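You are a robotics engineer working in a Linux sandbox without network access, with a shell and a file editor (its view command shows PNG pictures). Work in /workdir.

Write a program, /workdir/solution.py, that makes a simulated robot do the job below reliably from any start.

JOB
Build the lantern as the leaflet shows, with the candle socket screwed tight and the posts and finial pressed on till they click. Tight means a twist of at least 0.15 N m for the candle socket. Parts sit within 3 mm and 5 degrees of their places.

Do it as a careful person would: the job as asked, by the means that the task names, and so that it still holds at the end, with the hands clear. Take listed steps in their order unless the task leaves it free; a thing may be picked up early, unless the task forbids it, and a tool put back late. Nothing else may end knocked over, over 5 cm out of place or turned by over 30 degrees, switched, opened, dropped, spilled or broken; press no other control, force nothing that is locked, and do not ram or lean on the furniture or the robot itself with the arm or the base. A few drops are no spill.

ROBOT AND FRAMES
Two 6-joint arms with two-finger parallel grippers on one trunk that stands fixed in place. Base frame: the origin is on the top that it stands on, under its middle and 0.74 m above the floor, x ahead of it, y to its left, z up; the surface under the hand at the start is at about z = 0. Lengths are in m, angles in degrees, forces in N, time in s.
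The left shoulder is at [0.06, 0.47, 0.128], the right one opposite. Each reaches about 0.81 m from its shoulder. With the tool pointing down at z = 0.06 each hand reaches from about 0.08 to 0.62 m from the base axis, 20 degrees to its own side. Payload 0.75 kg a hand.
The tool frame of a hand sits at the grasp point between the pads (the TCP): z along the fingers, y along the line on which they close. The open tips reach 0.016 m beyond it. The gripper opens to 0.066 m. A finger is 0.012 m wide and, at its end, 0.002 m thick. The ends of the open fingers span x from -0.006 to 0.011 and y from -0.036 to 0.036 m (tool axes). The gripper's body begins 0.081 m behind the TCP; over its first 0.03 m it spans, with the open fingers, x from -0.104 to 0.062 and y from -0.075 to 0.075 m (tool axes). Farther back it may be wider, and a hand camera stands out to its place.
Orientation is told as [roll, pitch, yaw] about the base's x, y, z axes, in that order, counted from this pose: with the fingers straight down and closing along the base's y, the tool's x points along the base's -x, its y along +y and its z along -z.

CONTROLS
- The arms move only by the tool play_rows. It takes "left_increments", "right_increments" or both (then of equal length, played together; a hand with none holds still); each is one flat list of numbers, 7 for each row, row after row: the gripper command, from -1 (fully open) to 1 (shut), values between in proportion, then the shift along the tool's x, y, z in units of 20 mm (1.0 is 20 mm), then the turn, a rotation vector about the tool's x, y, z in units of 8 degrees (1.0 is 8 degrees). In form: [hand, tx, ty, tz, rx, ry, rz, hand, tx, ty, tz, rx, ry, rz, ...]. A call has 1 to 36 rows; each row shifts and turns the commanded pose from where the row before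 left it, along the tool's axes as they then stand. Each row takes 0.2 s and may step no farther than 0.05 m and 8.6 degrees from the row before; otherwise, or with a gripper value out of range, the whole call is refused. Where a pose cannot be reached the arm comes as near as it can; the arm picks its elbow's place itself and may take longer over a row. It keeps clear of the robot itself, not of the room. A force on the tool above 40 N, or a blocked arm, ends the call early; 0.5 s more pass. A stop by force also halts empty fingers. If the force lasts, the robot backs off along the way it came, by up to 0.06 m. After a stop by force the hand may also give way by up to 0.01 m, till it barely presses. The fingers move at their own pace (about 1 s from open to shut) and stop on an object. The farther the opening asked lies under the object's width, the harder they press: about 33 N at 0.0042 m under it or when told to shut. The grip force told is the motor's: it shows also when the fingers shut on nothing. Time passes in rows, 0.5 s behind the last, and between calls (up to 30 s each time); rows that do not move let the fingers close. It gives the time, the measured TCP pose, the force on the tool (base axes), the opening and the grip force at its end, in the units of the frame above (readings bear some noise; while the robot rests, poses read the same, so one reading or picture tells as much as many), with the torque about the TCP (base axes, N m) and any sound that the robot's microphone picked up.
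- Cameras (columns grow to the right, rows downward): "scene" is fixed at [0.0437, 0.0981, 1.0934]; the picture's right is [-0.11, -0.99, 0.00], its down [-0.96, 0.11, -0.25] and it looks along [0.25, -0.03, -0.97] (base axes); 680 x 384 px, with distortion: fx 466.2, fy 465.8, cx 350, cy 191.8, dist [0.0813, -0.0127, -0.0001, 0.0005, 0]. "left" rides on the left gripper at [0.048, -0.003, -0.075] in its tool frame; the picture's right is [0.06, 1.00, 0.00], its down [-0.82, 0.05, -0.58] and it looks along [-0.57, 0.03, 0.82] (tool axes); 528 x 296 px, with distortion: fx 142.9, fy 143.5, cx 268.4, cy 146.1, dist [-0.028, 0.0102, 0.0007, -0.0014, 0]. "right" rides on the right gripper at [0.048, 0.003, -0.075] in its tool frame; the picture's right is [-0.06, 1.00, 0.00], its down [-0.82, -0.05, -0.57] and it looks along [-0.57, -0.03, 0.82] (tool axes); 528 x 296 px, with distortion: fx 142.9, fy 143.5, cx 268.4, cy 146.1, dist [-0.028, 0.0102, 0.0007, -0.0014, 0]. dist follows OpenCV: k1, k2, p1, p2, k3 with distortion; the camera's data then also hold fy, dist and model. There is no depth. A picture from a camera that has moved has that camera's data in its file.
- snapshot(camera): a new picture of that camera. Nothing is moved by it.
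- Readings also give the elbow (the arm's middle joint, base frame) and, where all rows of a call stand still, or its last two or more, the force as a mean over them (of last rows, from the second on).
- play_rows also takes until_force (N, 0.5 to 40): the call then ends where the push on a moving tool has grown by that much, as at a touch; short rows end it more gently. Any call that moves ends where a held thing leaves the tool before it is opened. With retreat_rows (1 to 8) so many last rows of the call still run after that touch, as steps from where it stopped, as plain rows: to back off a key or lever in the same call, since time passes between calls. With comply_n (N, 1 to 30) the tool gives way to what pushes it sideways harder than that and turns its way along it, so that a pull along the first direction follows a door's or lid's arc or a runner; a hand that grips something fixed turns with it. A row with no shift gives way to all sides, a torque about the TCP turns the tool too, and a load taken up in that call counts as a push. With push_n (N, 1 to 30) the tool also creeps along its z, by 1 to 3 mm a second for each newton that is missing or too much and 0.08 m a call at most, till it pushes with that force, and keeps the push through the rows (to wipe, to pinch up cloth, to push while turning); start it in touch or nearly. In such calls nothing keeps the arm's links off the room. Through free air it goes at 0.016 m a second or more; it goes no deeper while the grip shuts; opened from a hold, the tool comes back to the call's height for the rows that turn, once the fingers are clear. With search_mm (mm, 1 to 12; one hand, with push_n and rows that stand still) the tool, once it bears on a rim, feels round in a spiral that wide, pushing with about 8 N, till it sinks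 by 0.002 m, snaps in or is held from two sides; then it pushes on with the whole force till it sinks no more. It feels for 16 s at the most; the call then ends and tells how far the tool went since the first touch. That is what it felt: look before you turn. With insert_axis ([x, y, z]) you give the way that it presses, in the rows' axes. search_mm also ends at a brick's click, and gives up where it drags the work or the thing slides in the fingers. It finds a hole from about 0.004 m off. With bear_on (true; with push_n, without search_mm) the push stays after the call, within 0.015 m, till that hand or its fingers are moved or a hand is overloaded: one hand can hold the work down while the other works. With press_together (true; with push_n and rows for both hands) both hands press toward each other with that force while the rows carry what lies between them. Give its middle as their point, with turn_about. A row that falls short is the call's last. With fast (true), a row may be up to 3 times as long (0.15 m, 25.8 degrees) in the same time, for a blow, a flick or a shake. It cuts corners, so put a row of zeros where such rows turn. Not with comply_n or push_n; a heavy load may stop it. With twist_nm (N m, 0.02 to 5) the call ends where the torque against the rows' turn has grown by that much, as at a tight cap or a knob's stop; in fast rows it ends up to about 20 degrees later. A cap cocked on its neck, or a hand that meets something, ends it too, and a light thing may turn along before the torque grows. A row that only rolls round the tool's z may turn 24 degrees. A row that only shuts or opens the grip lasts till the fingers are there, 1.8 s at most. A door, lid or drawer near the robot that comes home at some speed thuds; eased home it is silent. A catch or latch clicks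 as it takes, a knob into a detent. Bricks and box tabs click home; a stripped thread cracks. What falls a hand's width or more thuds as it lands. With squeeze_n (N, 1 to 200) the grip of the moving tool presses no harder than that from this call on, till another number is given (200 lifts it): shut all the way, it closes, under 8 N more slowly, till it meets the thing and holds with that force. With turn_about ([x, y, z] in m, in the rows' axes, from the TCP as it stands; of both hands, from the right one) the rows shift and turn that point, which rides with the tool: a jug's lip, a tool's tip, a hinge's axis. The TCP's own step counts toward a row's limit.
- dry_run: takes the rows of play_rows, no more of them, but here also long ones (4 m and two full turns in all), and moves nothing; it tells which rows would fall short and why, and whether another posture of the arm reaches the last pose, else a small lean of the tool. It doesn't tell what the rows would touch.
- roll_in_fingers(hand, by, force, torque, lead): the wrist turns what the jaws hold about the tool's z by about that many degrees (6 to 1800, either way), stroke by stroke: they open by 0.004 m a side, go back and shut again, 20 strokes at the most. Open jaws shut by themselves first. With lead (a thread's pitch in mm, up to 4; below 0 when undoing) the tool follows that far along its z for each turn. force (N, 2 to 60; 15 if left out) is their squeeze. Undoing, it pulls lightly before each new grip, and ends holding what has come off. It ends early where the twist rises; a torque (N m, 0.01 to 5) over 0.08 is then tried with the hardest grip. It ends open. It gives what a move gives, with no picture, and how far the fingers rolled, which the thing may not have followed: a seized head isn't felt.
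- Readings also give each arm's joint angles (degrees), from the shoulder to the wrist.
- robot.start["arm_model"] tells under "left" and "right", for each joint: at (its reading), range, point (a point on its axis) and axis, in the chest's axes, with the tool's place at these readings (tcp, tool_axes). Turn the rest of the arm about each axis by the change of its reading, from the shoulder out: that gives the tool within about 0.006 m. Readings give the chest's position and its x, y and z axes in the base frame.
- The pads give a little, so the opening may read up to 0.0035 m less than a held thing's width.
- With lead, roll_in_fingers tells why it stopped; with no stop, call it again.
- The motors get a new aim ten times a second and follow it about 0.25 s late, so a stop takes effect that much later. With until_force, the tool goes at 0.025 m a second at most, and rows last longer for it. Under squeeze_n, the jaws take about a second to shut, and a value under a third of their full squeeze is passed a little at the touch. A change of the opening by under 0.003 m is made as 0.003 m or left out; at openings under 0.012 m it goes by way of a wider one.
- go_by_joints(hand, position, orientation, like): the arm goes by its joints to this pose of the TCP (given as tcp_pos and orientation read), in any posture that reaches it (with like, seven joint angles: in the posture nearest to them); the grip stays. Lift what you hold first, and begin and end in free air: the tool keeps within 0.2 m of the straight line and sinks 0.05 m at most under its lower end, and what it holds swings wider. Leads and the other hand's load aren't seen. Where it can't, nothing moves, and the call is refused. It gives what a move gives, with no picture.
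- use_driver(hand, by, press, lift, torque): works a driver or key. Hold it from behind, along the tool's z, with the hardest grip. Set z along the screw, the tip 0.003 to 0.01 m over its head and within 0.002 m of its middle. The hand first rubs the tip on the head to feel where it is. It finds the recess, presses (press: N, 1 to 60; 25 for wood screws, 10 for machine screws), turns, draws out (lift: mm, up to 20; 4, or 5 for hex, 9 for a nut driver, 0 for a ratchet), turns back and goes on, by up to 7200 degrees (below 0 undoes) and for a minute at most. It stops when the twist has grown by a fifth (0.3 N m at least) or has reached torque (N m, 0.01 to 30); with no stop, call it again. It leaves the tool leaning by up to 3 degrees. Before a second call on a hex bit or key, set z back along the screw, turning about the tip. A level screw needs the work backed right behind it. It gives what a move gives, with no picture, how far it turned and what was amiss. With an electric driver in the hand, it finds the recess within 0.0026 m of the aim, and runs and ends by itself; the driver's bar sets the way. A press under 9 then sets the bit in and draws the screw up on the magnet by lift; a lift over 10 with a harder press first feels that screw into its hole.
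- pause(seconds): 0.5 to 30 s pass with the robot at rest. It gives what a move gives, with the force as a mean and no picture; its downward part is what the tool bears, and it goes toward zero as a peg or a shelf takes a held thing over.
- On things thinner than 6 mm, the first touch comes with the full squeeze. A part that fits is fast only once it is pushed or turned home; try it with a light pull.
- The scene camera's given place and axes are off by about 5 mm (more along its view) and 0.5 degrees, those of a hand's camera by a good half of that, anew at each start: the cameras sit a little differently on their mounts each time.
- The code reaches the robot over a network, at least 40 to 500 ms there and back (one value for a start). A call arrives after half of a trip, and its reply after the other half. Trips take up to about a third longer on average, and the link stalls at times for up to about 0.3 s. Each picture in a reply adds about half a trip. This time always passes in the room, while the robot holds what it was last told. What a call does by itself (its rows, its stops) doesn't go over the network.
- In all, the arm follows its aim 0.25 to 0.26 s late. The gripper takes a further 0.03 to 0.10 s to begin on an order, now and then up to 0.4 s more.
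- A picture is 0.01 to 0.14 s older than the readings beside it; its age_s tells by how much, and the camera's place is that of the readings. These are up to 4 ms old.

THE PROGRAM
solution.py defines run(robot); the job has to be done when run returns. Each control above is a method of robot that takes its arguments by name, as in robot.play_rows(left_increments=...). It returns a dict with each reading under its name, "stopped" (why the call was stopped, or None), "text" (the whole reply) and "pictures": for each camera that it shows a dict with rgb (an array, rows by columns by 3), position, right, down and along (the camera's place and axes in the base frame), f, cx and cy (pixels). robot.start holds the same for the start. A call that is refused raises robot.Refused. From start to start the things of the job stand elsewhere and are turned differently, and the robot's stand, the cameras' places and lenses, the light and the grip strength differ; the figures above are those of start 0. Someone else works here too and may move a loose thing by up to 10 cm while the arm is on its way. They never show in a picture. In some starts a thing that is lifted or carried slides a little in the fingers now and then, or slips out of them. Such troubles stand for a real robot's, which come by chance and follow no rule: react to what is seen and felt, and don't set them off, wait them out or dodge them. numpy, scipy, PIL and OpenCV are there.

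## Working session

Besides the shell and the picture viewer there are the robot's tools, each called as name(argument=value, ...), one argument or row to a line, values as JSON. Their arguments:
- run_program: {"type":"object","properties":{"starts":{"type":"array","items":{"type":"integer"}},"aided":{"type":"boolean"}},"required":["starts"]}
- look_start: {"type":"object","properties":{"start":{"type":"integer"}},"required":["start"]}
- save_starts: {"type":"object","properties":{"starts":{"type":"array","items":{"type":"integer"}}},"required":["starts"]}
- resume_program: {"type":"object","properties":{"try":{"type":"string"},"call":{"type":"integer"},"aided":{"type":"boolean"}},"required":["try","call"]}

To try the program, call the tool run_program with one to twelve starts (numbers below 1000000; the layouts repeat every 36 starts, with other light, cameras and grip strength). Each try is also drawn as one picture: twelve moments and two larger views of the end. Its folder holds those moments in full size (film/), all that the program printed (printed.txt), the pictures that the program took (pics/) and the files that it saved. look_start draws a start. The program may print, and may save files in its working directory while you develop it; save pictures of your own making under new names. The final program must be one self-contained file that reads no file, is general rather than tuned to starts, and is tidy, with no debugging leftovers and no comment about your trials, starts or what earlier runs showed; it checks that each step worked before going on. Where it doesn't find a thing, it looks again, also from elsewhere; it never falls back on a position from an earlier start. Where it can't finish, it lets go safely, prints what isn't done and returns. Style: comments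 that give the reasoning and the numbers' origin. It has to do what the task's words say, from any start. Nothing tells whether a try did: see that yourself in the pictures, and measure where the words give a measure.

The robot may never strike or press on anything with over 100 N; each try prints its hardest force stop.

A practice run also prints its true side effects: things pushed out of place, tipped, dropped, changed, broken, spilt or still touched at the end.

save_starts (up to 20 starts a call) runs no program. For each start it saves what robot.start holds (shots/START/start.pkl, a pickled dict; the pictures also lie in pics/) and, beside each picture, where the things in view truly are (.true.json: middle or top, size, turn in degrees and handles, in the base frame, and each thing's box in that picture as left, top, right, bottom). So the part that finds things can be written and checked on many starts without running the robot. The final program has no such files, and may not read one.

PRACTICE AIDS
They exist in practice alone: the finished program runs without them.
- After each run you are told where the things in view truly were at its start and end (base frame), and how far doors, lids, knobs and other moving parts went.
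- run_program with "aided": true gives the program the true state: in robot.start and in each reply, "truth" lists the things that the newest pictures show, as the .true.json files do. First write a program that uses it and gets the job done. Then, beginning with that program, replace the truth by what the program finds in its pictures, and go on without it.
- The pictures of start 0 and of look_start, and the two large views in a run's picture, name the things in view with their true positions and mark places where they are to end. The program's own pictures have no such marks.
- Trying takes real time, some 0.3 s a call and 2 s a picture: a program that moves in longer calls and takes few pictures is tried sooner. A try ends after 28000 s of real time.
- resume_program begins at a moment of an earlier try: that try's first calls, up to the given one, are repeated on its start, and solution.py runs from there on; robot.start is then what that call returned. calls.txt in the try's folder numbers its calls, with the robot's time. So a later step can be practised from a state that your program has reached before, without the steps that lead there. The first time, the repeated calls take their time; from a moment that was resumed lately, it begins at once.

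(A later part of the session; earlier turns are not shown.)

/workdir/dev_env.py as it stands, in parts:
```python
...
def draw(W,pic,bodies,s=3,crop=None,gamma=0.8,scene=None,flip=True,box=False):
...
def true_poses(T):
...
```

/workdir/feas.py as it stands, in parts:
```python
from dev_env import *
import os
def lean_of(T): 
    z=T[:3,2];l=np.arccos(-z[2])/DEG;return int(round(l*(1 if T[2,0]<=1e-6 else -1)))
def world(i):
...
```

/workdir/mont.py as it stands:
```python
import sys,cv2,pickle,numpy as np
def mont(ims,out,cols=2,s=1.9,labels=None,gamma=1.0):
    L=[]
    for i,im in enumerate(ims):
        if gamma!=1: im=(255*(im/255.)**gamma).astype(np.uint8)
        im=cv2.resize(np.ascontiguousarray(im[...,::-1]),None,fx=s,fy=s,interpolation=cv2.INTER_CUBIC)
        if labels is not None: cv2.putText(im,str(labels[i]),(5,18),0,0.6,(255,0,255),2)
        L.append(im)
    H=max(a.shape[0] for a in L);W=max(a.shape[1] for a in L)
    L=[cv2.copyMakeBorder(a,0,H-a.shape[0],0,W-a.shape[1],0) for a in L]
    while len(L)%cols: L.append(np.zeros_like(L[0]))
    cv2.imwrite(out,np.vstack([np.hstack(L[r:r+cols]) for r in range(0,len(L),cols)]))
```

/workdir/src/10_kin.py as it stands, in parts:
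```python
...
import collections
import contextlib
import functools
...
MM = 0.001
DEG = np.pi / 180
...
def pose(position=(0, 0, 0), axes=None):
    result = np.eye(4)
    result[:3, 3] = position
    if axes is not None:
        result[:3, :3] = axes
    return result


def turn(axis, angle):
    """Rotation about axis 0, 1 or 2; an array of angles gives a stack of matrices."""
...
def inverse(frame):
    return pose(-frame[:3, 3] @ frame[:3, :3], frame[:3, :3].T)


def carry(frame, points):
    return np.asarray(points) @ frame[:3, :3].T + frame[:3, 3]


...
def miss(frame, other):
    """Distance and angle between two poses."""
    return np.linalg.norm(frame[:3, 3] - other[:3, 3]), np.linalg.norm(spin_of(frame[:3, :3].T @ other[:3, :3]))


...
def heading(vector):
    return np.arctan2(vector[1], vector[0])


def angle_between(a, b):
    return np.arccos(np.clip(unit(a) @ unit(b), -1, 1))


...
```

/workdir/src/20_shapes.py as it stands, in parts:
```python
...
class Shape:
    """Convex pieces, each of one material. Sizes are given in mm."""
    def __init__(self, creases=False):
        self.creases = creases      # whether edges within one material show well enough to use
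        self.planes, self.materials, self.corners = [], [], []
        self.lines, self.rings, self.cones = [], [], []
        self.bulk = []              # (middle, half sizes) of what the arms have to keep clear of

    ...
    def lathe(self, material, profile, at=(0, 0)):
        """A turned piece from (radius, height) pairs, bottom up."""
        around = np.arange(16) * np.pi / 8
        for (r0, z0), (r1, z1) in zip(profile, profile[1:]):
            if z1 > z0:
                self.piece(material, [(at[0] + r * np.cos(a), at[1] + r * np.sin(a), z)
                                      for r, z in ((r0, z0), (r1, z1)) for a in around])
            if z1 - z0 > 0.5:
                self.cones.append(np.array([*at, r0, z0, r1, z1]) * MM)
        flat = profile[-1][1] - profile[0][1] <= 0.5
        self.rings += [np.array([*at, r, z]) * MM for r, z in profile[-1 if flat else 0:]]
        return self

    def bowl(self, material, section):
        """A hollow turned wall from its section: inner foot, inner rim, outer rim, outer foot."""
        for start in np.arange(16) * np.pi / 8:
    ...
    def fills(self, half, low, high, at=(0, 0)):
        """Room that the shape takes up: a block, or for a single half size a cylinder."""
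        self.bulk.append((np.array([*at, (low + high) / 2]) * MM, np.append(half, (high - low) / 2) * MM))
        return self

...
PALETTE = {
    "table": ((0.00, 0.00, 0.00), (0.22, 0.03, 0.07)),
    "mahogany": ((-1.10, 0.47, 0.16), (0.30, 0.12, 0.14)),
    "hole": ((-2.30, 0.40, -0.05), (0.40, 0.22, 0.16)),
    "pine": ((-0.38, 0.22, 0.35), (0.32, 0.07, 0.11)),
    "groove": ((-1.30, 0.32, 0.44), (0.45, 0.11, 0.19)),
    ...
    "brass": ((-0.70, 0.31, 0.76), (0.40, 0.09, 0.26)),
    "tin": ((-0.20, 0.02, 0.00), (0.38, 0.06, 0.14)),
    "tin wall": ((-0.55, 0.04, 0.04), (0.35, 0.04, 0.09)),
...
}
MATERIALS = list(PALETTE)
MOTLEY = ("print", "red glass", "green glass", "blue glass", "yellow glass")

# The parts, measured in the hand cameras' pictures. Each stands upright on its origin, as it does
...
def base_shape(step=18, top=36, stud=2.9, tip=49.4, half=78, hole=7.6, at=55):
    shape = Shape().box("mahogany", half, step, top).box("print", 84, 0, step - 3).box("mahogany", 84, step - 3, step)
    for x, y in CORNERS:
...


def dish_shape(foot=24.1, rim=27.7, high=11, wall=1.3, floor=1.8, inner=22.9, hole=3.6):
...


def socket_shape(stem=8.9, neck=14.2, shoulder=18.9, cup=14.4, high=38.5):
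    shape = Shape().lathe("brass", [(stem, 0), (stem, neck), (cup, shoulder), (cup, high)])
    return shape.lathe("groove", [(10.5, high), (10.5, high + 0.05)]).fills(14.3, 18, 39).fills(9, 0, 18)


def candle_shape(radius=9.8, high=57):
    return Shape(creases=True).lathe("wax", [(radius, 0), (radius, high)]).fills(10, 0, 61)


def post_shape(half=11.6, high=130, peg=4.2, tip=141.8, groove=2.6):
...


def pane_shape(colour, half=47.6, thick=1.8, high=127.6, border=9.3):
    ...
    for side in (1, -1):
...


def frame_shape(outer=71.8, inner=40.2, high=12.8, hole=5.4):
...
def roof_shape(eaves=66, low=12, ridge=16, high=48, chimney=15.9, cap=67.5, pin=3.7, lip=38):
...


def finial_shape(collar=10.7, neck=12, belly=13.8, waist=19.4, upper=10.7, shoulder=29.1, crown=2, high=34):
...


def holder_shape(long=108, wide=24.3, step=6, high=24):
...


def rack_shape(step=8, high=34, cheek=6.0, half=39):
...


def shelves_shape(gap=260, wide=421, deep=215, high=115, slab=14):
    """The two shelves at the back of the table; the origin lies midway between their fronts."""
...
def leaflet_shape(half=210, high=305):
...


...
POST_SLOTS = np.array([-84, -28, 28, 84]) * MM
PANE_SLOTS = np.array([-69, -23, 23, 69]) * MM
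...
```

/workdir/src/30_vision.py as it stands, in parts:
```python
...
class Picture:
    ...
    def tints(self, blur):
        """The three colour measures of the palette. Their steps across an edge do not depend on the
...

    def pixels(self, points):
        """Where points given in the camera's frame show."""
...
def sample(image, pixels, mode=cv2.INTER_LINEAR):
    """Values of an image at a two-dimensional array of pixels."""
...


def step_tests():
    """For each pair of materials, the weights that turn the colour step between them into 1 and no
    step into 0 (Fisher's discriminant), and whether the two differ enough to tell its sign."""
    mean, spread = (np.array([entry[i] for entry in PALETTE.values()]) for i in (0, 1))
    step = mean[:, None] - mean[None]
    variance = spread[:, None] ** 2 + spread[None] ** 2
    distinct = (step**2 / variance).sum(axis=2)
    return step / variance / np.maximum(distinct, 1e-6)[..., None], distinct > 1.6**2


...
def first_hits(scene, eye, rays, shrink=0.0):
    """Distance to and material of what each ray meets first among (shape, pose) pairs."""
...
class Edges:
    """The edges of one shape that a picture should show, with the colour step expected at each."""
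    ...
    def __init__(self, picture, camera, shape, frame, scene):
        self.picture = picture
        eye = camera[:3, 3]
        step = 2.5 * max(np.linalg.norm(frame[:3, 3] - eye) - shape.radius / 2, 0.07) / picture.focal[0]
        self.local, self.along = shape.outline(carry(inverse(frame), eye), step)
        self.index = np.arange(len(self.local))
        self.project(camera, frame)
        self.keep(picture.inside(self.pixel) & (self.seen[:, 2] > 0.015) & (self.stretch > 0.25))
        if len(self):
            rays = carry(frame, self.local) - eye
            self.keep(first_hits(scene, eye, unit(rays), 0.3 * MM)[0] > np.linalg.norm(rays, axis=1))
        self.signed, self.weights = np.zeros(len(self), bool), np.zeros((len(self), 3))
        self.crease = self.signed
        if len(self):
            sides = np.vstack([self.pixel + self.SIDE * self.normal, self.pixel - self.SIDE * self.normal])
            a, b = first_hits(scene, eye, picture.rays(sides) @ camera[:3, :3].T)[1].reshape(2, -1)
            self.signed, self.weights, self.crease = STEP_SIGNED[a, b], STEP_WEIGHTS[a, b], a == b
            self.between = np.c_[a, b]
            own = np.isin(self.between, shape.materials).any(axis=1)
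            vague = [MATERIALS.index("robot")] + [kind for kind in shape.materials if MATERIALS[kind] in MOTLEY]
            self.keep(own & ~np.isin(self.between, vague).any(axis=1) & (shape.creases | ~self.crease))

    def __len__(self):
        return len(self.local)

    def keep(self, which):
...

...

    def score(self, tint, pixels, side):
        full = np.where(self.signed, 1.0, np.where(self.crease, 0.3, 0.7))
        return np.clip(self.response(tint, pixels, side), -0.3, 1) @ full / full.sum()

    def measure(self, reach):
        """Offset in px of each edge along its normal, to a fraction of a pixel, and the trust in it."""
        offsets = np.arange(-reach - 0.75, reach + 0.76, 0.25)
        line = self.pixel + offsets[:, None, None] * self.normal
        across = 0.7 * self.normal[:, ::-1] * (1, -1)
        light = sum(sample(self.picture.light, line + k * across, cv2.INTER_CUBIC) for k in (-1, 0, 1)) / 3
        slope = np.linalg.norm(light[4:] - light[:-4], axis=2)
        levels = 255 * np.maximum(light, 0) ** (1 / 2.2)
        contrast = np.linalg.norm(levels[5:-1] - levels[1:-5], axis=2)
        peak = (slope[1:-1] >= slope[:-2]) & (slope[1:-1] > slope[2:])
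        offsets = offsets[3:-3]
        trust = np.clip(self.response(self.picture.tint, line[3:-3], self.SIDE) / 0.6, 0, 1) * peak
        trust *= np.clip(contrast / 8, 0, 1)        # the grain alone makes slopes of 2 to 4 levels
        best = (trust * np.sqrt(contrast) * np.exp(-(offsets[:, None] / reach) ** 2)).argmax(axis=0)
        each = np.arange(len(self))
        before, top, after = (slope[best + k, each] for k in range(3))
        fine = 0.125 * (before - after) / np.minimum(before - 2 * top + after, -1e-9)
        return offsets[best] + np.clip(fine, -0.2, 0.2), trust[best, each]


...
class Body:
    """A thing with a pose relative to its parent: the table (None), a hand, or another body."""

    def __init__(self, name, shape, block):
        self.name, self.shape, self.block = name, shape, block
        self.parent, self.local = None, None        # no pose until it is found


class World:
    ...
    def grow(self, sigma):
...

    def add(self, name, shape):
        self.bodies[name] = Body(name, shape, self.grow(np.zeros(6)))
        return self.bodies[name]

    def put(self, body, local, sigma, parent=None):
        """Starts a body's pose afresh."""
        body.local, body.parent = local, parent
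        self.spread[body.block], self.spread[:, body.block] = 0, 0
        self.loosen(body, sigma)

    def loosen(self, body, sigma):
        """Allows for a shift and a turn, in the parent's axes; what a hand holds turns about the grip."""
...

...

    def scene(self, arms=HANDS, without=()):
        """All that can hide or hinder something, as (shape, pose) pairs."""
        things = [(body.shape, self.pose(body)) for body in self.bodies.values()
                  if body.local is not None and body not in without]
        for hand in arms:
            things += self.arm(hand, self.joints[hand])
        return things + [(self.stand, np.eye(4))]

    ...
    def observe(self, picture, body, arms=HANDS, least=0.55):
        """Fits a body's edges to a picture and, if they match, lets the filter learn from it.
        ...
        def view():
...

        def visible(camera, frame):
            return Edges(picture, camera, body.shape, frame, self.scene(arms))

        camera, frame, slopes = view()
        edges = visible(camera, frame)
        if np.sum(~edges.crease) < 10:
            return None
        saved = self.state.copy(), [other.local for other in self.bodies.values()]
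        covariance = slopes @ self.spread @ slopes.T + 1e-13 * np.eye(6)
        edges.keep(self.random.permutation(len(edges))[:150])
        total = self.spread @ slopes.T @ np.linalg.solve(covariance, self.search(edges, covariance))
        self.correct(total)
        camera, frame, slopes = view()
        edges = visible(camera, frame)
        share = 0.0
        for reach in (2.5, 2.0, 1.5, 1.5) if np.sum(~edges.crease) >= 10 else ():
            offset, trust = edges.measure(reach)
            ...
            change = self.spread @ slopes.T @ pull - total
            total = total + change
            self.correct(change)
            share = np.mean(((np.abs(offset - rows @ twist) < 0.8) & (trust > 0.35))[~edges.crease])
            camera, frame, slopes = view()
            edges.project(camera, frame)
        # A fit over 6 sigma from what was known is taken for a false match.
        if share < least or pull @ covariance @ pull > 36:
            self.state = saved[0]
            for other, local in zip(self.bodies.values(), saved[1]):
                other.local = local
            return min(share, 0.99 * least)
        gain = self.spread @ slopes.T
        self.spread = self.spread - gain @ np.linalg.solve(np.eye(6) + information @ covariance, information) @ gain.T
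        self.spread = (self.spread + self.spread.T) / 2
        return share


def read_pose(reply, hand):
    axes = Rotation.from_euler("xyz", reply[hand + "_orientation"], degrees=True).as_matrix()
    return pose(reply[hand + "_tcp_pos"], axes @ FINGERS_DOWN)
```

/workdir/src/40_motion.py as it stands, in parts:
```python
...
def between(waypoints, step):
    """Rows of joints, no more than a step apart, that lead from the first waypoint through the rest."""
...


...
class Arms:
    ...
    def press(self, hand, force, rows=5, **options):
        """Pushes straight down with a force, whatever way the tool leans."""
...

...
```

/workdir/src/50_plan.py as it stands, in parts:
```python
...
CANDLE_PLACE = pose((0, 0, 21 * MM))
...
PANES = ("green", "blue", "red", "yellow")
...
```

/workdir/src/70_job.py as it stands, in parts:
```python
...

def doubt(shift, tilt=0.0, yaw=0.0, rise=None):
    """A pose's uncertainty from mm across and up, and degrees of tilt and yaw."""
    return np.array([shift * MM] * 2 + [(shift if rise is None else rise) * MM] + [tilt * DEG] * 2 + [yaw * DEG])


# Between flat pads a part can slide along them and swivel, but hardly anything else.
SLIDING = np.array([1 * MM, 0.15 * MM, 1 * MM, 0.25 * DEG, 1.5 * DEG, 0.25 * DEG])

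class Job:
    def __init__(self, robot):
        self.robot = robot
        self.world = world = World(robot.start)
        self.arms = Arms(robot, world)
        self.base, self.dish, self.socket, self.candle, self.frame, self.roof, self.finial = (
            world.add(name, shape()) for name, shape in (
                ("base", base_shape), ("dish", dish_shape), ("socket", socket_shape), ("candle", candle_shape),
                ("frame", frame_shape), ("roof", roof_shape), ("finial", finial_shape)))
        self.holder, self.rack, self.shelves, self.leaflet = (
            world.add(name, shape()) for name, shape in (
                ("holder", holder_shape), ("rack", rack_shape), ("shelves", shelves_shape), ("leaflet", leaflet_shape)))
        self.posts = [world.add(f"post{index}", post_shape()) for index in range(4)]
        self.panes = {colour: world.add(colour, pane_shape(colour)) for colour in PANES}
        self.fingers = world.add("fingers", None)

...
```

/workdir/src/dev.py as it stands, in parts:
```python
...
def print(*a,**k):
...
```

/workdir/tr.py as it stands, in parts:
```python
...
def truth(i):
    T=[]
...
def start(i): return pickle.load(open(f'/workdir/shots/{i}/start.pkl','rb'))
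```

View /workdir/v/a.png

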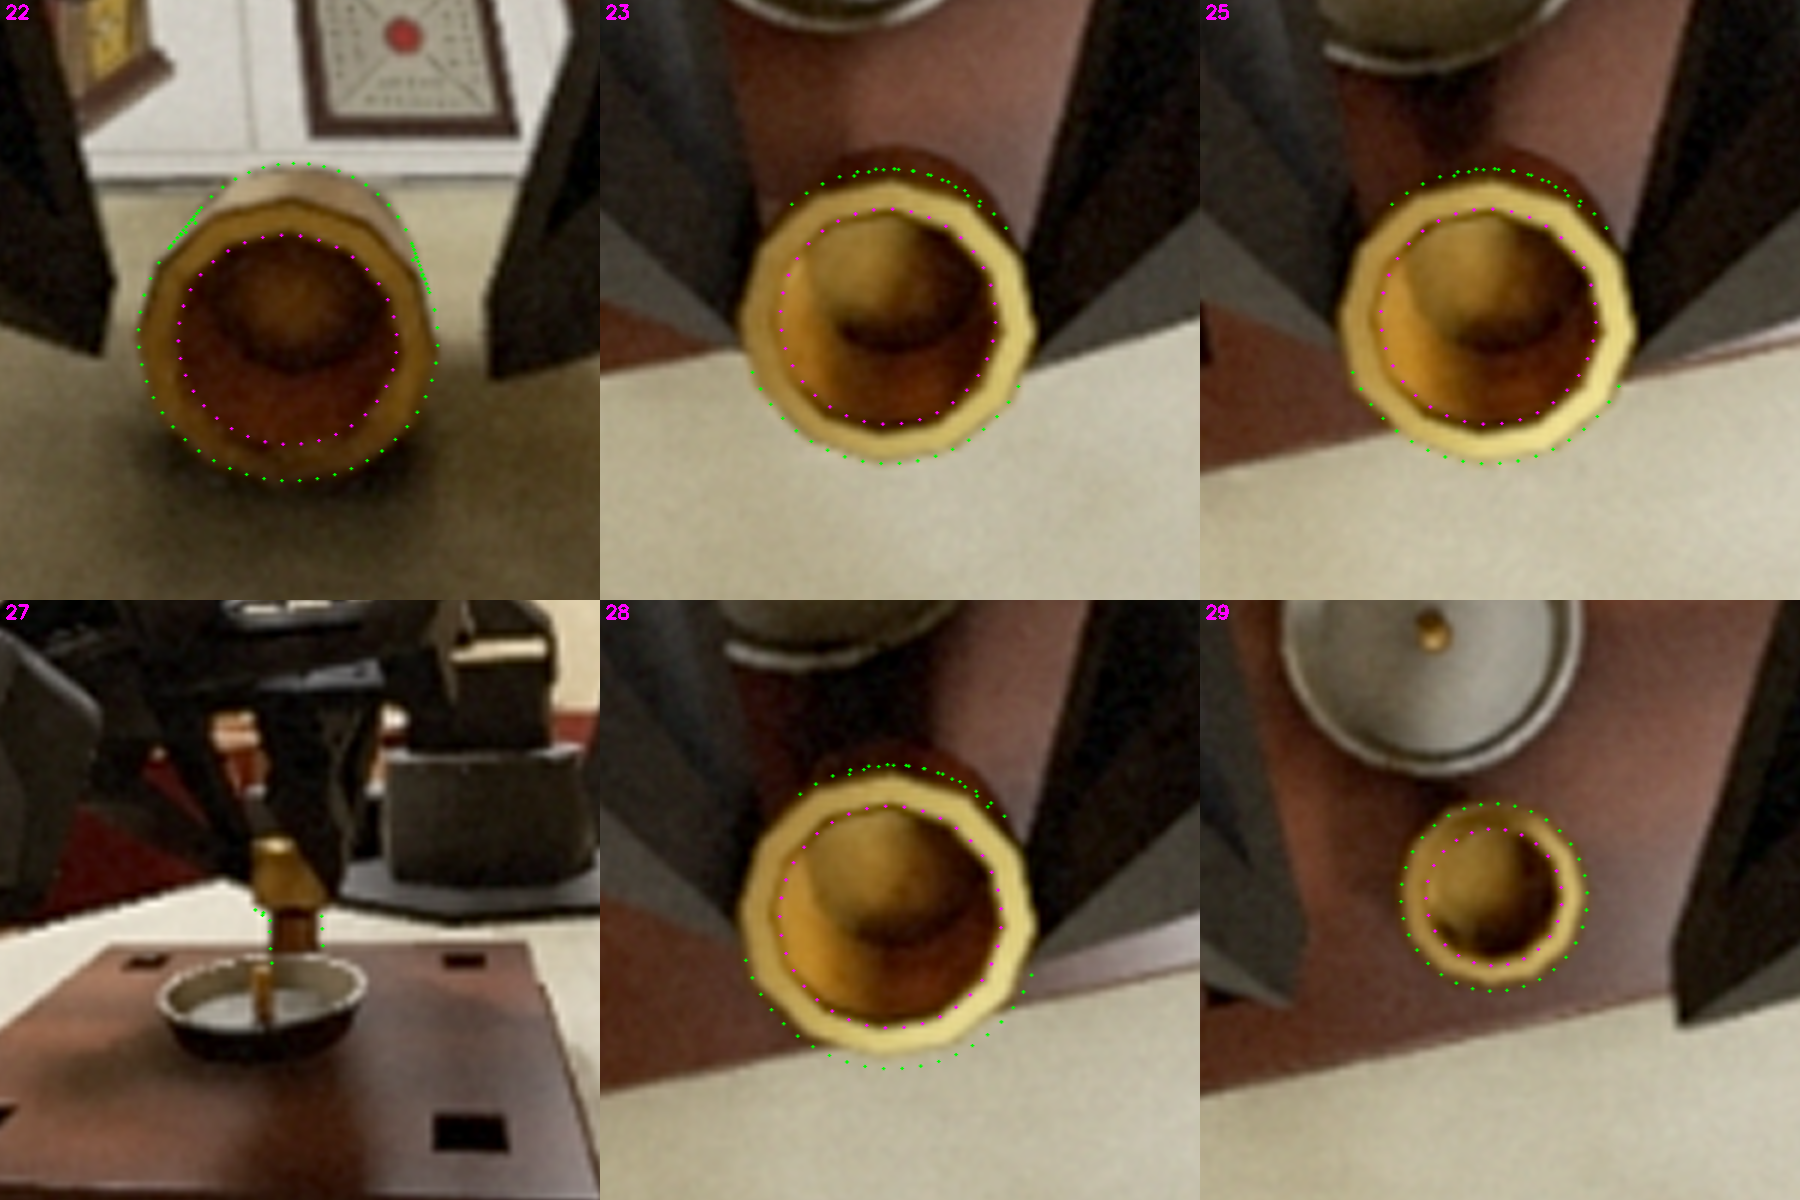

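```bash
cd /workdir
python3 - <<'E'
p='src/20_shapes.py';s=open(p).read()
s=s.replace('''    "tin": ((''','''    "brass wall": ((-0.95, 0.36, 0.62), (0.55, 0.12, 0.33)),      # mirrors what is round it
    "tin": ((''')
old=s[s.index("def socket_shape"):s.index("def candle_shape")]
new='''def socket_shape(stem=8.9, neck=14.2, shoulder=18.9, cup=14.4, high=38.5, bore=10.7):
    shape = Shape().lathe("brass wall", [(stem, 0), (stem, neck), (cup, shoulder), (cup, high - 0.1)])
    shape.lathe("brass", [(cup, high - 0.1), (cup, high)]).lathe("groove", [(bore, high), (bore, high + 0.05)])
    return shape.fills(14.3, 18, 39).fills(9, 0, 18)


'''
s=s.replace(old,new)
s=s.replace('''        flat = profile[-1][1] - profile[0][1] <= 0.5
        self.rings += [np.array([*at, r, z]) * MM for r, z in profile[-1 if flat else 0:]]
        return self
''','''        flat = profile[-1][1] - profile[0][1] <= 0.5
        for r, z in profile[-1 if flat else 0:]:
            ring = np.array([*at, r, z]) * MM
            self.rings = [other for other in self.rings if np.abs(other - ring).max() > 0.2 * MM] + [ring]
        return self
''')
open(p,'w').write(s)

p='src/30_vision.py';s=open(p).read()
s=s.replace('''    def __len__(self):''','''    @staticmethod
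    def of_all(picture, camera, things):
        """The edges of several (shape, pose) pairs as one set, hidden by nothing but each other."""
        first, *rest = (Edges(picture, camera, shape, frame, things) for shape, frame in things)
        for name, value in list(vars(first).items()):
            if isinstance(value, np.ndarray):
                setattr(first, name, np.concatenate([value] + [getattr(edges, name) for edges in rest]))
        return first

    def __len__(self):''')
s=s.replace('''        self.index = np.arange(len(self.local))
''','')
s=s.replace('''            self.between = np.c_[a, b]
            own = np.isin(self.between, shape.materials).any(axis=1)''','''            own = np.isin(np.c_[a, b], shape.materials).any(axis=1)''').replace("~np.isin(self.between, vague)","~np.isin(np.c_[a, b], vague)")
s=s.replace('''    def score(self, tint, pixels, side):
        full = np.where(self.signed, 1.0, np.where(self.crease, 0.3, 0.7))
        return np.clip(self.response(tint, pixels, side), -0.3, 1) @ full / full.sum()
''','''    def score(self, tint, pixels, side, covered=None):
        """The mean response for each row of trial pixels. Covered pixels count as a weak match."""
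        full = np.where(self.signed, 1.0, np.where(self.crease, 0.3, 0.7))
        response = np.clip(self.response(tint, pixels, side), -0.3, 1)
        if covered is not None:
            response[sample(covered, pixels, cv2.INTER_NEAREST) > 0] = 0.15
        return response @ full / full.sum()
''')
s=s.replace('''    def __init__(self, name, shape, block):
        self.name, self.shape, self.block = name, shape, block
        self.parent, self.local = None, None        # no pose until it is found
''','''    def __init__(self, name, shape, block, rests):
        self.name, self.shape, self.block = name, shape, block
        self.rests = rests      # the poses in which it can lie, each with the turn after which it repeats
        self.parent, self.local = None, None        # no pose until it is found

    @property
    def known(self):
        return self.local is not None and (not isinstance(self.parent, Body) or self.parent.known)
''')
s=s.replace('''    def add(self, name, shape):
        self.bodies[name] = Body(name, shape, self.grow(np.zeros(6)))''','''    def add(self, name, shape, *rests):
        self.bodies[name] = Body(name, shape, self.grow(np.zeros(6)), rests)''')
s=s.replace("if body.local is not None and body not in without]","if body.known and body not in without]")
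s=s.replace('''    def put(self, body''','''    def save(self):
        return self.state.copy(), self.spread.copy(), [(body, body.parent, body.local) for body in self.bodies.values()]

    def restore(self, saved):
        self.state, self.spread = saved[0].copy(), saved[1].copy()
        for body, parent, local in saved[2]:
            body.parent, body.local = parent, local

    def put(self, body''')
s=s.replace("        saved = self.state.copy(), [other.local for other in self.bodies.values()]\n","        saved = self.save()\n")
s=s.replace('''            self.state = saved[0]
            for other, local in zip(self.bodies.values(), saved[1]):
                other.local = local
''','''            self.restore(saved)
''')
s=s.replace('''        return share


def read_pose''','''        return share

    def track(self, picture, body, jump):
        """Observes a body that may have jumped by about so much. The wider search finds false
        matches more easily, so it only counts where it is clearly the better."""
        before = self.save()
        share = self.observe(picture, body)
        if share is None or share > 0.8:
            return share
        after = self.save()
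        self.restore(before)
        self.loosen(body, jump)
        wider = self.observe(picture, body, least=max(0.65, share + 0.17))
        if wider is None or wider < max(0.65, share + 0.17):
            self.restore(after)
            return share
        return wider


def read_pose''')
s=s.replace('''    def scene(self, arms''','''    def family(self, body, local=np.eye(4)):
        """A body and all that rides on it, each with its pose on that body."""
        return [(body, local)] + [member for child in self.bodies.values() if child.parent is body and child.local is not None
                                  for member in self.family(child, local @ child.local)]

    def scene(self, arms''')
open(p,'w').write(s)
E
cat > src/60_find.py <<'E'
# ---------------------------------------------------------------------------------- finding things

TABLE = np.array([(-0.06, -0.58), (0.60, 0.72)])     # corners of the top, as far as the arms work on it


def doubt(shift, tilt=0.0, yaw=0.0, rise=None):
    """A pose's uncertainty from mm across and up, and degrees of tilt and yaw."""
    return np.array([shift * MM] * 2 + [(shift if rise is None else rise) * MM] + [tilt * DEG] * 2 + [yaw * DEG])


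def grid(area, step):
    """Points on the table at the middles of cells, about a step wide, that fill an area."""
    counts = np.ceil((area[1] - area[0]) / step - 1e-6).astype(int)
    cells = (np.array(list(np.ndindex(*counts))) + 0.5) / counts
    return np.pad(area[0] + cells * (area[1] - area[0]), ((0, 0), (0, 1)))


def area_round(point, reach):
    return np.clip(point[:2] + reach * np.array([[-1], [1]]), *TABLE)


def covering(world, picture, without):
    """A mask of the pixels that show known things, or lie on the picture's border."""
    camera = world.camera(picture.camera)[0]
    columns, rows = np.meshgrid(*(np.arange(1, size, 3) for size in picture.size))
    rays = picture.rays(np.c_[columns.ravel(), rows.ravel()]) @ camera[:3, :3].T
    mask = np.isfinite(first_hits(world.scene(without=without), camera[:3, 3], rays)[0]).reshape(rows.shape)
    mask[[0, -1]], mask[:, [0, -1]] = True, True
    return cv2.resize(mask.astype(np.uint8), None, fx=3, fy=3, interpolation=cv2.INTER_NEAREST)


def scan(world, picture, body, area, rests):
    """Slides the outline of a body, with all that rides on it, over an area of the table in all
    its turns. The outline is drawn anew for each tile, as it changes with the angle of view.
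    Returns the best (score, pose) of each tile and turn, the best first."""
    camera = world.camera(picture.camera)[0]
    family = world.family(body)
    covered, tint = covering(world, picture, [member for member, _ in family]), picture.tints(1.0)
    tile = min(0.22 if picture.camera == "scene" else 0.1, (area[1] - area[0]).max())
    found = []
    for centre in grid(area, tile):
        pixel = np.linalg.norm(centre - camera[:3, 3]) / picture.focal[0]
        shifts = grid(np.array([[-1, -1], [1, 1]]) * tile / 2, min(1.8 * pixel, body.shape.radius / 7))
        for rest, period in rests:
            # From one turn to the next, the rim moves by some 6 px.
            for towards in np.arange(0, period + 1e-6, np.clip(6 * pixel / body.shape.radius, 7 * DEG, 30 * DEG)):
                frame = pose(centre, turn(2, towards)) @ rest
                edges = Edges.of_all(picture, camera, [(member.shape, frame @ local) for member, local in family])
                if np.sum(~edges.crease) < 10:
                    continue
                edges.keep(world.random.permutation(len(edges))[:80])
                trials = shifts
                # A few edges weed out most places; all of them judge the rest.
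                for count, kept in ((16, 60), (80, 3)):
                    some = copy.copy(edges)
                    some.keep(slice(count))
                    score = some.score(tint, picture.pixels(some.seen + (trials @ camera[:3, :3])[:, None]), 1.8, covered)
                    best = np.argsort(-score)[:kept]
                    trials, score = trials[best], score[best]
                found += [(value, pose(shift) @ frame) for value, shift in zip(score, trials)]
    return sorted(found, key=lambda entry: -entry[0])


def match(world, picture, body):
    """Observes a body and all that rides on it; the mean share of their edges that matched."""
    shares = [world.observe(picture, member, least=0.45) for member, _ in world.family(body)]
    shares = [share for share in shares if share is not None]
    return np.mean(shares) if shares else 0.0


def spot(world, picture, body, area=TABLE, rests=None, refuted=(), least=0.6):
    """Puts a body where a picture shows it best, if that is good enough, and tells whether it did."""
    before, tried = world.save(), []
    best, merit = before, 0
    for score, frame in scan(world, picture, body, area, rests or body.rests):
        if score < 0.3 or len(tried) == 6:
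            break
        if (any(miss(frame, other)[0] < 15 * MM and miss(frame, other)[1] < 25 * DEG for other in tried)
                or any(miss(frame, other)[0] < 20 * MM for other in refuted)):
            continue
        tried.append(frame)
        world.restore(before)
        world.put(body, frame, doubt(5, 0.05, np.clip(0.4 / body.shape.radius, 4, 15), 0.3))
        share = match(world, picture, body)
        if share > least and share + score > merit:
            best, merit = world.save(), share + score
        spot.log.append((round(float(score), 2), round(float(share), 2), frame[:2, 3].round(3)))
    world.restore(best)
    return merit > 0
spot.log=[]
E
sed -i 's/^import contextlib$/import contextlib\nimport copy/' src/10_kin.py
python3 - <<'E'
p='/workdir/src/70_job.py';s=open(p).read()
old=s[s.index("def doubt("):s.index("# Between flat pads")];s=s.replace(old,'')
old=s[s.index("        self.base, self.dish, self.socket"):s.index('        self.fingers = world.add')]
new='''        upright, square = (np.eye(4), 0), (np.eye(4), 90 * DEG)
        self.base = world.add("base", base_shape(), square)
        self.dish = world.add("dish", dish_shape(), upright, (tipped(180, 11.5), 0))
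        self.socket = world.add("socket", socket_shape(), (tipped(90, 14.4, 19), 360 * DEG), upright, (tipped(180, 38.5), 0))
        self.candle = world.add("candle", candle_shape(), upright, (tipped(90, 9.8, 28), 360 * DEG))
        self.frame = world.add("frame", frame_shape(), square)
        self.roof = world.add("roof", roof_shape(), square)
        self.finial = world.add("finial", finial_shape(), (tipped(82, 13, 17), 360 * DEG), upright)
        self.holder = world.add("holder", holder_shape(), (np.eye(4), 180 * DEG))
        self.rack = world.add("rack", rack_shape(), (np.eye(4), 360 * DEG))
        self.shelves = world.add("shelves", shelves_shape(), upright)
        self.leaflet = world.add("leaflet", leaflet_shape(), (tipped(30, 0), 0))
        self.posts = [world.add(f"post{index}", post_shape(), (tipped(90, 11.6, 65), 360 * DEG)) for index in range(4)]
        self.panes = {colour: world.add(colour, pane_shape(colour), (tipped(90, 0, 64), 360 * DEG)) for colour in PANES}
        # Both lean a little in their slots, and may stand off their middles.
        for post, slot in zip(self.posts, POST_SLOTS):
            world.put(post, pose((slot, 0, 24 * MM)), doubt(0.6, 0.5, 1, 0.3), self.holder)
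        for pane, slot in zip(self.panes.values(), PANE_SLOTS):
            world.put(pane, pose((0, slot, 8 * MM)), np.array([1.5 * MM, 0.6 * MM, 0.3 * MM, 1.3 * DEG, 0.2 * DEG, 0.5 * DEG]), self.rack)
'''
s=s.replace(old,new)
s=s.replace("class Job:",'''def tipped(degrees, height, middle=0):
    """A part's pose when tipped over about a point of its axis, so many mm up, that lies at a height."""
    return pose((0, 0, height * MM), turn(1, degrees * DEG)) @ pose((0, 0, -middle * MM))


class Job:''')
open(p,'w').write(s)
E
cat > tf.py <<'E'
# test the finder on saved starts: python3 tf.py 0 1 2
from dev_env import *
def sym_err(n,A,B):
    c=(0,0,.018) if n in('socket','finial') else (0,0,0)
    d=np.linalg.norm(carry(A,c)[:2]-carry(B,c)[:2])/MM
    if n in('socket','finial'): return d,angle_between(A[:3,2],B[:3,2])/DEG
    per={'base':90,'frame':90,'roof':90,'holder':180,'rack':360}.get(n)
    return d,0 if per is None else abs(((heading(A[:3,0])-heading(B[:3,0]))/DEG+per/2)%per-per/2)
if __name__=='__main__':
  for i in map(int,sys.argv[1:]):
    class R: start=start(i)
    job=Job(R);w=job.world;pic=Picture('scene',R.start['pictures']['scene']);T=true_poses(truth(i));out=[]
    for b,area in((job.leaflet,np.array([(.38,-.1),(.6,.28)])),(job.shelves,0),(job.base,TABLE),(job.rack,TABLE),(job.holder,TABLE),(job.frame,TABLE),(job.roof,TABLE),(job.finial,TABLE),(job.socket,TABLE),(job.dish,TABLE),(job.candle,TABLE)):
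        if b is job.shelves:
            if not job.leaflet.known: continue
            y=job.leaflet.local[1,3];area=np.array([(.46,y-.05),(.58,y+.05)])
        spot.log.clear();t=time.time();ok=spot(w,pic,b,area,b.rests[:1],least=.5)
        L=sorted(spot.log,key=lambda l:-l[0]-l[1])
        e='none' if not ok else '%.0fmm %.0fd'%sym_err(b.name,w.pose(b),T[b.name]) if b.name in T else str(w.pose(b)[:2,3].round(3))
        print(i,b.name,e,'%.1fs'%(time.time()-t),[l[:2] for l in L[:4]],flush=True)
E
python3 tf.py 2 7
```

```text
2 leaflet [0.513 0.076] 0.3s [(0.82, 0.88)]
2 shelves none 0.1s []
2 base 5mm 0d 1.9s [(0.67, 0.89)]
2 rack 8mm 1d 22.6s [(0.42, 0.79)]
2 holder none 12.5s [(0.41, 0.41), (0.41, 0.4), (0.42, 0.34), (0.38, 0.36)]
2 frame none 1.5s []
2 roof 10mm 1d 1.6s [(0.64, 0.91), (0.57, 0.55), (0.59, 0.4), (0.57, 0.37)]
2 finial none 1.5s []
2 socket 9mm 3d 1.5s [(0.68, 0.97), (0.61, 0.95), (0.57, 0.52), (0.6, 0.48)]
2 dish 377mm 0d 0.4s [(0.96, 0.67), (0.97, 0.65), (0.95, 0.56), (0.96, 0.52)]
2 candle 10mm 0d 0.3s [(0.98, 0.88), (0.99, 0.83), (0.98, 0.74), (0.98, 0.67)]
7 leaflet [0.426 0.108] 0.2s [(0.95, 1.0)]
7 shelves [0.488 0.116] 0.2s [(0.31, 0.66)]
7 base 5mm 0d 2.3s [(0.53, 0.94), (0.4, 0.55), (0.32, 0.55), (0.33, 0.46)]
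7 rack 7mm 0d 22.7s [(0.43, 0.72), (0.31, 0.37)]
7 holder 6mm 0d 12.8s [(0.55, 0.84), (0.54, 0.51), (0.54, 0.48), (0.52, 0.36)]
7 frame 5mm 0d 1.6s [(0.7, 0.98), (0.44, 0.98), (0.31, 0.45)]
7 roof 5mm 0d 1.6s [(0.8, 0.9), (0.57, 0.37), (0.53, 0.35), (0.52, 0.34)]
7 finial 5mm 3d 1.7s [(0.53, 0.96), (0.46, 0.96), (0.5, 0.79), (0.57, 0.58)]
7 socket 5mm 2d 1.7s [(0.59, 0.83), (0.52, 0.62), (0.54, 0.38), (0.62, 0.0)]
7 dish 7mm 0d 0.5s [(0.85, 0.94), (0.82, 0.74), (0.77, 0.71), (0.77, 0.66)]
7 candle 607mm 0d 0.4s [(0.96, 0.8), (0.93, 0.82), (0.97, 0.63), (0.91, 0.65)]
```

```bash
cd /workdir; python3 - <<'E'
p='src/30_vision.py';s=open(p).read()
old=s[s.index("    def score(self, tint, pixels, side, covered=None):"):s.index("    def measure(self")]
new='''    def score(self, tint, pixels, side):
        full = np.where(self.signed, 1.0, np.where(self.crease, 0.3, 0.7))
        return np.clip(self.response(tint, pixels, side), -0.3, 1) @ full / full.sum()

    def likeness(self, tint, covered, pixels, side):
        """A stricter score, for a search far and wide: both sides of an edge must also have their
        materials' colours. The tint is taken against the table's; covered pixels are left out."""
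        merit = np.clip(self.response(tint, pixels, side), 0, 1)
        for sign, material in zip((1, -1), self.between.T):
            # The blur mixes about a quarter of the other side in.
            spread = np.hypot(SPREADS[material], 0.25 * (MEANS[self.between[:, 0]] - MEANS[self.between[:, 1]]))
            off = (sample(tint, pixels + sign * side * self.normal) - MEANS[material]) / spread
            merit *= np.clip(1.5 - np.square(off).sum(axis=2) / 10, 0, 1)
        counts = np.where(self.crease, 0.3, 1) * (sample(covered, pixels, cv2.INTER_NEAREST) == 0)
        return (merit * counts).sum(axis=1) / (0.7 * counts.sum(axis=1) + 0.3 * np.where(self.crease, 0.3, 1).sum())

'''
s=s.replace(old,new)
s=s.replace('''        self.crease = self.signed
''','''        self.crease, self.between = self.signed, np.zeros((len(self), 2), int)
''')
s=s.replace('''            own = np.isin(np.c_[a, b], shape.materials).any(axis=1)''','''            self.between = np.c_[a, b]
            own = np.isin(self.between, shape.materials).any(axis=1)''').replace("~np.isin(np.c_[a, b], vague)","~np.isin(self.between, vague)")
s=s.replace('''    mean, spread = (np.array([entry[i] for entry in PALETTE.values()]) for i in (0, 1))
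    step = mean[:, None] - mean[None]
    variance = spread[:, None] ** 2 + spread[None] ** 2
''','''    step = MEANS[:, None] - MEANS[None]
    variance = SPREADS[:, None] ** 2 + SPREADS[None] ** 2
''')
open(p,'w').write(s)
p='src/20_shapes.py';s=open(p).read()
s=s.replace("MATERIALS = list(PALETTE)\n","MATERIALS = list(PALETTE)\nMEANS, SPREADS = np.array(list(PALETTE.values())).transpose(1, 0, 2)\n")
open(p,'w').write(s)
p='src/60_find.py';s=open(p).read()
s=s.replace('''    covered, tint = covering(world, picture, [member for member, _ in family]), picture.tints(1.0)
''','''    covered, tint = covering(world, picture, [member for member, _ in family]), picture.tints(0.8)
    # Most of what nothing known covers is bare table.
    bare = picture.pixels(carry(inverse(camera), grid(TABLE, 0.01)))[None]
    bare = sample(tint, bare)[sample(covered, bare, cv2.INTER_NEAREST) == 0]
    if len(bare) < 20:
        return []
    tint = tint - np.median(bare, axis=0)
''')
s=s.replace("some.score(tint, picture.pixels(some.seen + (trials @ camera[:3, :3])[:, None]), 1.8, covered)","some.likeness(tint, covered, picture.pixels(some.seen + (trials @ camera[:3, :3])[:, None]), 1.6)")
s=s.replace("score < 0.3 or","score < 0.12 or")
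open(p,'w').write(s)
E
(python3 tf.py 2 7 10 > f1.txt &  python3 tf.py 5 29 33 > f2.txt; wait); cat f1.txt f2.txt
```

```text
2 leaflet [0.508 0.076] 0.5s [(0.42, 0.88)]
2 shelves [0.542 0.073] 0.5s [(0.26, 0.72)]
2 base 2mm 0d 2.7s [(0.69, 0.92), (0.33, 0.92), (0.25, 0.78), (0.24, 0.56)]
2 rack 2mm 1d 25.0s [(0.35, 0.81), (0.18, 0.52), (0.18, 0.31), (0.16, 0.28)]
2 holder 3mm 1d 13.5s [(0.42, 0.75), (0.44, 0.72), (0.39, 0.55), (0.39, 0.48)]
2 frame 7mm 0d 2.2s [(0.31, 1.0), (0.21, 1.0), (0.18, 1.0), (0.17, 0.19)]
2 roof 6mm 0d 1.8s [(0.71, 0.91), (0.48, 0.6), (0.53, 0.45), (0.53, 0.44)]
2 finial 693mm 8d 2.0s [(0.28, 0.67), (0.23, 0.56), (0.3, 0.47), (0.25, 0.47)]
2 socket 6mm 3d 2.0s [(0.68, 0.97), (0.6, 0.95), (0.57, 0.95), (0.51, 0.88)]
2 dish 781mm 0d 0.5s [(0.65, 1.0), (0.7, 0.9), (0.66, 0.88), (0.67, 0.74)]
2 candle 7mm 0d 0.3s [(0.97, 0.88), (0.75, 1.0), (0.73, 0.92), (0.73, 0.6)]
7 leaflet [0.425 0.112] 0.3s [(0.36, 1.0), (0.25, 0.99)]
7 shelves [0.488 0.12 ] 0.3s [(0.27, 0.65)]
7 base 7mm 0d 2.5s [(0.5, 0.93), (0.49, 0.55), (0.29, 0.55), (0.26, 0.55)]
7 rack 7mm 1d 25.0s [(0.25, 0.75), (0.16, 0.72), (0.18, 0.36), (0.22, 0.12)]
7 holder 7mm 1d 14.6s [(0.52, 0.84), (0.43, 0.83), (0.47, 0.48), (0.45, 0.49)]
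7 frame 2mm 1d 2.1s [(0.67, 0.98), (0.35, 0.99), (0.3, 0.98), (0.27, 0.35)]
7 roof 3mm 1d 1.7s [(0.87, 0.9), (0.54, 0.64), (0.48, 0.61), (0.52, 0.52)]
7 finial 6mm 3d 2.1s [(0.56, 0.96), (0.45, 0.96), (0.49, 0.79), (0.43, 0.73)]
7 socket 596mm 46d 2.2s [(0.54, 0.89), (0.53, 0.65), (0.53, 0.52), (0.52, 0.5)]
7 dish 9mm 0d 0.5s [(0.82, 0.94), (0.8, 0.94), (0.75, 0.8), (0.66, 0.78)]
7 candle 385mm 0d 0.4s [(0.65, 1.0), (0.68, 0.76), (0.68, 0.53), (0.73, 0.0)]
10 leaflet [0.542 0.151] 0.6s [(0.5, 1.0), (0.19, 0.53), (0.18, 0.45)]
10 shelves [0.537 0.162] 0.3s [(0.25, 0.67)]
10 base 7mm 0d 2.1s [(0.44, 0.94), (0.31, 0.66), (0.3, 0.67), (0.24, 0.58)]
10 rack 9mm 0d 19.5s [(0.23, 0.7), (0.19, 0.29), (0.16, 0.28), (0.18, 0.19)]
10 holder 7mm 0d 10.3s [(0.52, 0.66), (0.46, 0.68), (0.39, 0.66), (0.41, 0.59)]
10 frame 362mm 26d 1.8s [(0.26, 1.0), (0.46, 0.7), (0.32, 0.7), (0.2, 0.23)]
10 roof 9mm 0d 1.5s [(0.57, 0.73), (0.52, 0.64), (0.58, 0.56), (0.47, 0.5)]
10 finial 8mm 0d 2.2s [(0.52, 0.92), (0.52, 0.86), (0.49, 0.86), (0.56, 0.75)]
10 socket 10mm 0d 2.0s [(0.49, 0.77), (0.58, 0.57), (0.49, 0.59), (0.5, 0.54)]
10 dish 8mm 0d 0.6s [(0.85, 0.83), (0.66, 0.81), (0.75, 0.67), (0.72, 0.63)]
10 candle 379mm 0d 0.4s [(0.73, 0.8), (0.76, 0.76), (0.72, 0.57), (0.68, 0.45)]
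5 leaflet [0.555 0.064] 0.5s [(0.68, 1.0), (0.5, 0.99)]
5 shelves [0.555 0.088] 0.2s [(0.34, 0.78)]
5 base 432mm 22d 1.9s [(0.4, 0.71), (0.4, 0.67), (0.3, 0.63), (0.28, 0.52)]
5 rack 20mm 1d 19.8s [(0.48, 0.77), (0.29, 0.61), (0.18, 0.46), (0.21, 0.36)]
5 holder 22mm 0d 10.7s [(0.6, 0.79), (0.41, 0.69), (0.44, 0.63), (0.44, 0.61)]
5 frame 483mm 24d 1.6s [(0.26, 0.6), (0.21, 0.63), (0.23, 0.23), (0.21, 0.25)]
5 roof 19mm 0d 1.4s [(0.71, 0.93), (0.67, 0.92), (0.54, 0.93), (0.52, 0.93)]
5 finial 18mm 0d 2.0s [(0.63, 0.94), (0.57, 0.94), (0.62, 0.78), (0.61, 0.65)]
5 socket 84mm 5d 1.6s [(0.47, 1.0), (0.51, 0.67), (0.73, 0.0), (0.55, 0.0)]
5 dish 19mm 0d 0.4s [(0.84, 0.97), (0.73, 0.73), (0.62, 0.73), (0.65, 0.61)]
5 candle 29mm 0d 0.3s [(0.87, 0.81), (0.86, 0.81), (0.72, 0.9), (0.65, 0.74)]
29 leaflet [0.516 0.063] 0.4s [(0.18, 1.0), (0.24, 0.61)]
29 shelves [0.533 0.066] 0.4s [(0.17, 0.6), (0.17, 0.33)]
29 base 10mm 0d 2.4s [(0.65, 0.87), (0.31, 0.76), (0.28, 0.69), (0.28, 0.65)]
29 rack 9mm 1d 23.0s [(0.28, 0.6), (0.18, 0.58), (0.16, 0.38), (0.19, 0.24)]
29 holder 12mm 1d 12.0s [(0.55, 0.89), (0.45, 0.69), (0.42, 0.57), (0.43, 0.53)]
29 frame 7mm 0d 1.9s [(0.47, 0.89), (0.22, 0.92), (0.22, 0.44), (0.22, 0.0)]
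29 roof 9mm 0d 1.5s [(0.58, 0.92), (0.48, 0.32), (0.57, 0.0), (0.53, 0.0)]
29 finial 10mm 1d 2.1s [(0.53, 0.93), (0.5, 0.96), (0.49, 0.81), (0.51, 0.73)]
29 socket 628mm 108d 1.9s [(0.53, 0.83), (0.51, 0.65), (0.56, 0.58), (0.54, 0.59)]
29 dish 10mm 0d 0.6s [(0.77, 0.85), (0.68, 0.83), (0.72, 0.67), (0.63, 0.71)]
29 candle 10mm 0d 0.4s [(0.8, 1.0), (0.77, 0.7), (0.77, 0.62), (0.74, 0.0)]
33 leaflet [0.441 0.07 ] 0.7s [(0.31, 0.96), (0.31, 0.92), (0.24, 0.7), (0.25, 0.61)]
33 shelves [0.491 0.068] 0.2s [(0.21, 0.86)]
33 base 528mm 23d 3.3s [(0.97, 0.86), (0.94, 0.83), (0.49, 0.76), (0.48, 0.68)]
33 rack 7mm 0d 33.3s [(0.52, 0.79), (0.28, 0.3), (0.38, 0.0), (0.28, 0.1)]
33 holder 6mm 0d 17.2s [(0.52, 0.81), (0.43, 0.77), (0.45, 0.63), (0.45, 0.52)]
33 frame 9mm 0d 3.4s [(0.35, 0.92), (0.27, 0.46), (0.26, 0.46), (0.29, 0.37)]
33 roof 10mm 0d 3.0s [(0.75, 0.92), (0.7, 0.24), (0.71, 0.19), (0.66, 0.16)]
33 finial 4mm 1d 3.0s [(0.64, 0.86), (0.53, 0.83), (0.46, 0.74), (0.43, 0.66)]
33 socket 4mm 6d 3.3s [(0.7, 0.89), (0.51, 0.69), (0.55, 0.45), (0.55, 0.38)]
33 dish 5mm 0d 0.6s [(0.84, 1.0), (0.64, 0.72), (0.59, 0.71), (0.61, 0.65)]
33 candle 4mm 0d 0.5s [(0.92, 0.94), (0.61, 0.94), (0.68, 0.79), (0.64, 0.75)]
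```

```bash
cd /workdir; python3 - <<'E'
p='tf.py';s=open(p).read()
s=s.replace("        spot.log.clear();","        if b.name in('rack','holder') and b.name in T and FAST: w.put(b,T[b.name],doubt(2,0,1,0));match(w,pic,b);continue\n        spot.log.clear();")
s=s.replace("if __name__=='__main__':","import os\nFAST=os.environ.get('FAST')\nif __name__=='__main__':")
s=s.replace("        print(i,b.name,e,'%.1fs'%(time.time()-t),[l[:2] for l in L[:4]],flush=True)","""        bad=not ok or (b.name in T and sym_err(b.name,w.pose(b),T[b.name])[0]>32)
        out.append('%s%s'%(b.name[:3],'!%s%s'%(e,[l[:2] for l in L[:3]]) if bad else '(%.2f %.2f|%.2f)'%(*L[0][:2],next((l[0]+l[1] for l in L if np.linalg.norm(l[2]-L[0][2])>.03),0))))
    print(i,' '.join(out),flush=True)
    im=draw(w,pic,[b for b in w.bodies.values() if b.known],s=2)
    cov=covering(w,pic,[b for b in w.bodies.values()])[:pic.size[1],:pic.size[0]];cov=cv2.resize(cov,im.shape[1::-1],interpolation=0)
    im[cv2.morphologyEx(cov,cv2.MORPH_GRADIENT,np.ones((2,2)))>0]=(255,0,0)
    cv2.imwrite('v/f%d.png'%i,im[...,::-1])""")
open(p,'w').write(s)
E
(FAST=1 python3 tf.py 2 7 10 > f1.txt &  FAST=1 python3 tf.py 5 29 33 > f2.txt; wait); python3 - <<'E'
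import cv2,sys;sys.path.insert(0,'/workdir')
from mont import mont
I=[2,7,10,5,29,33];mont([cv2.imread('/workdir/v/f%d.png'%i)[...,::-1] for i in I],'/workdir/v/a.png',2,0.72,I)
E
```

```text
(no output)
```

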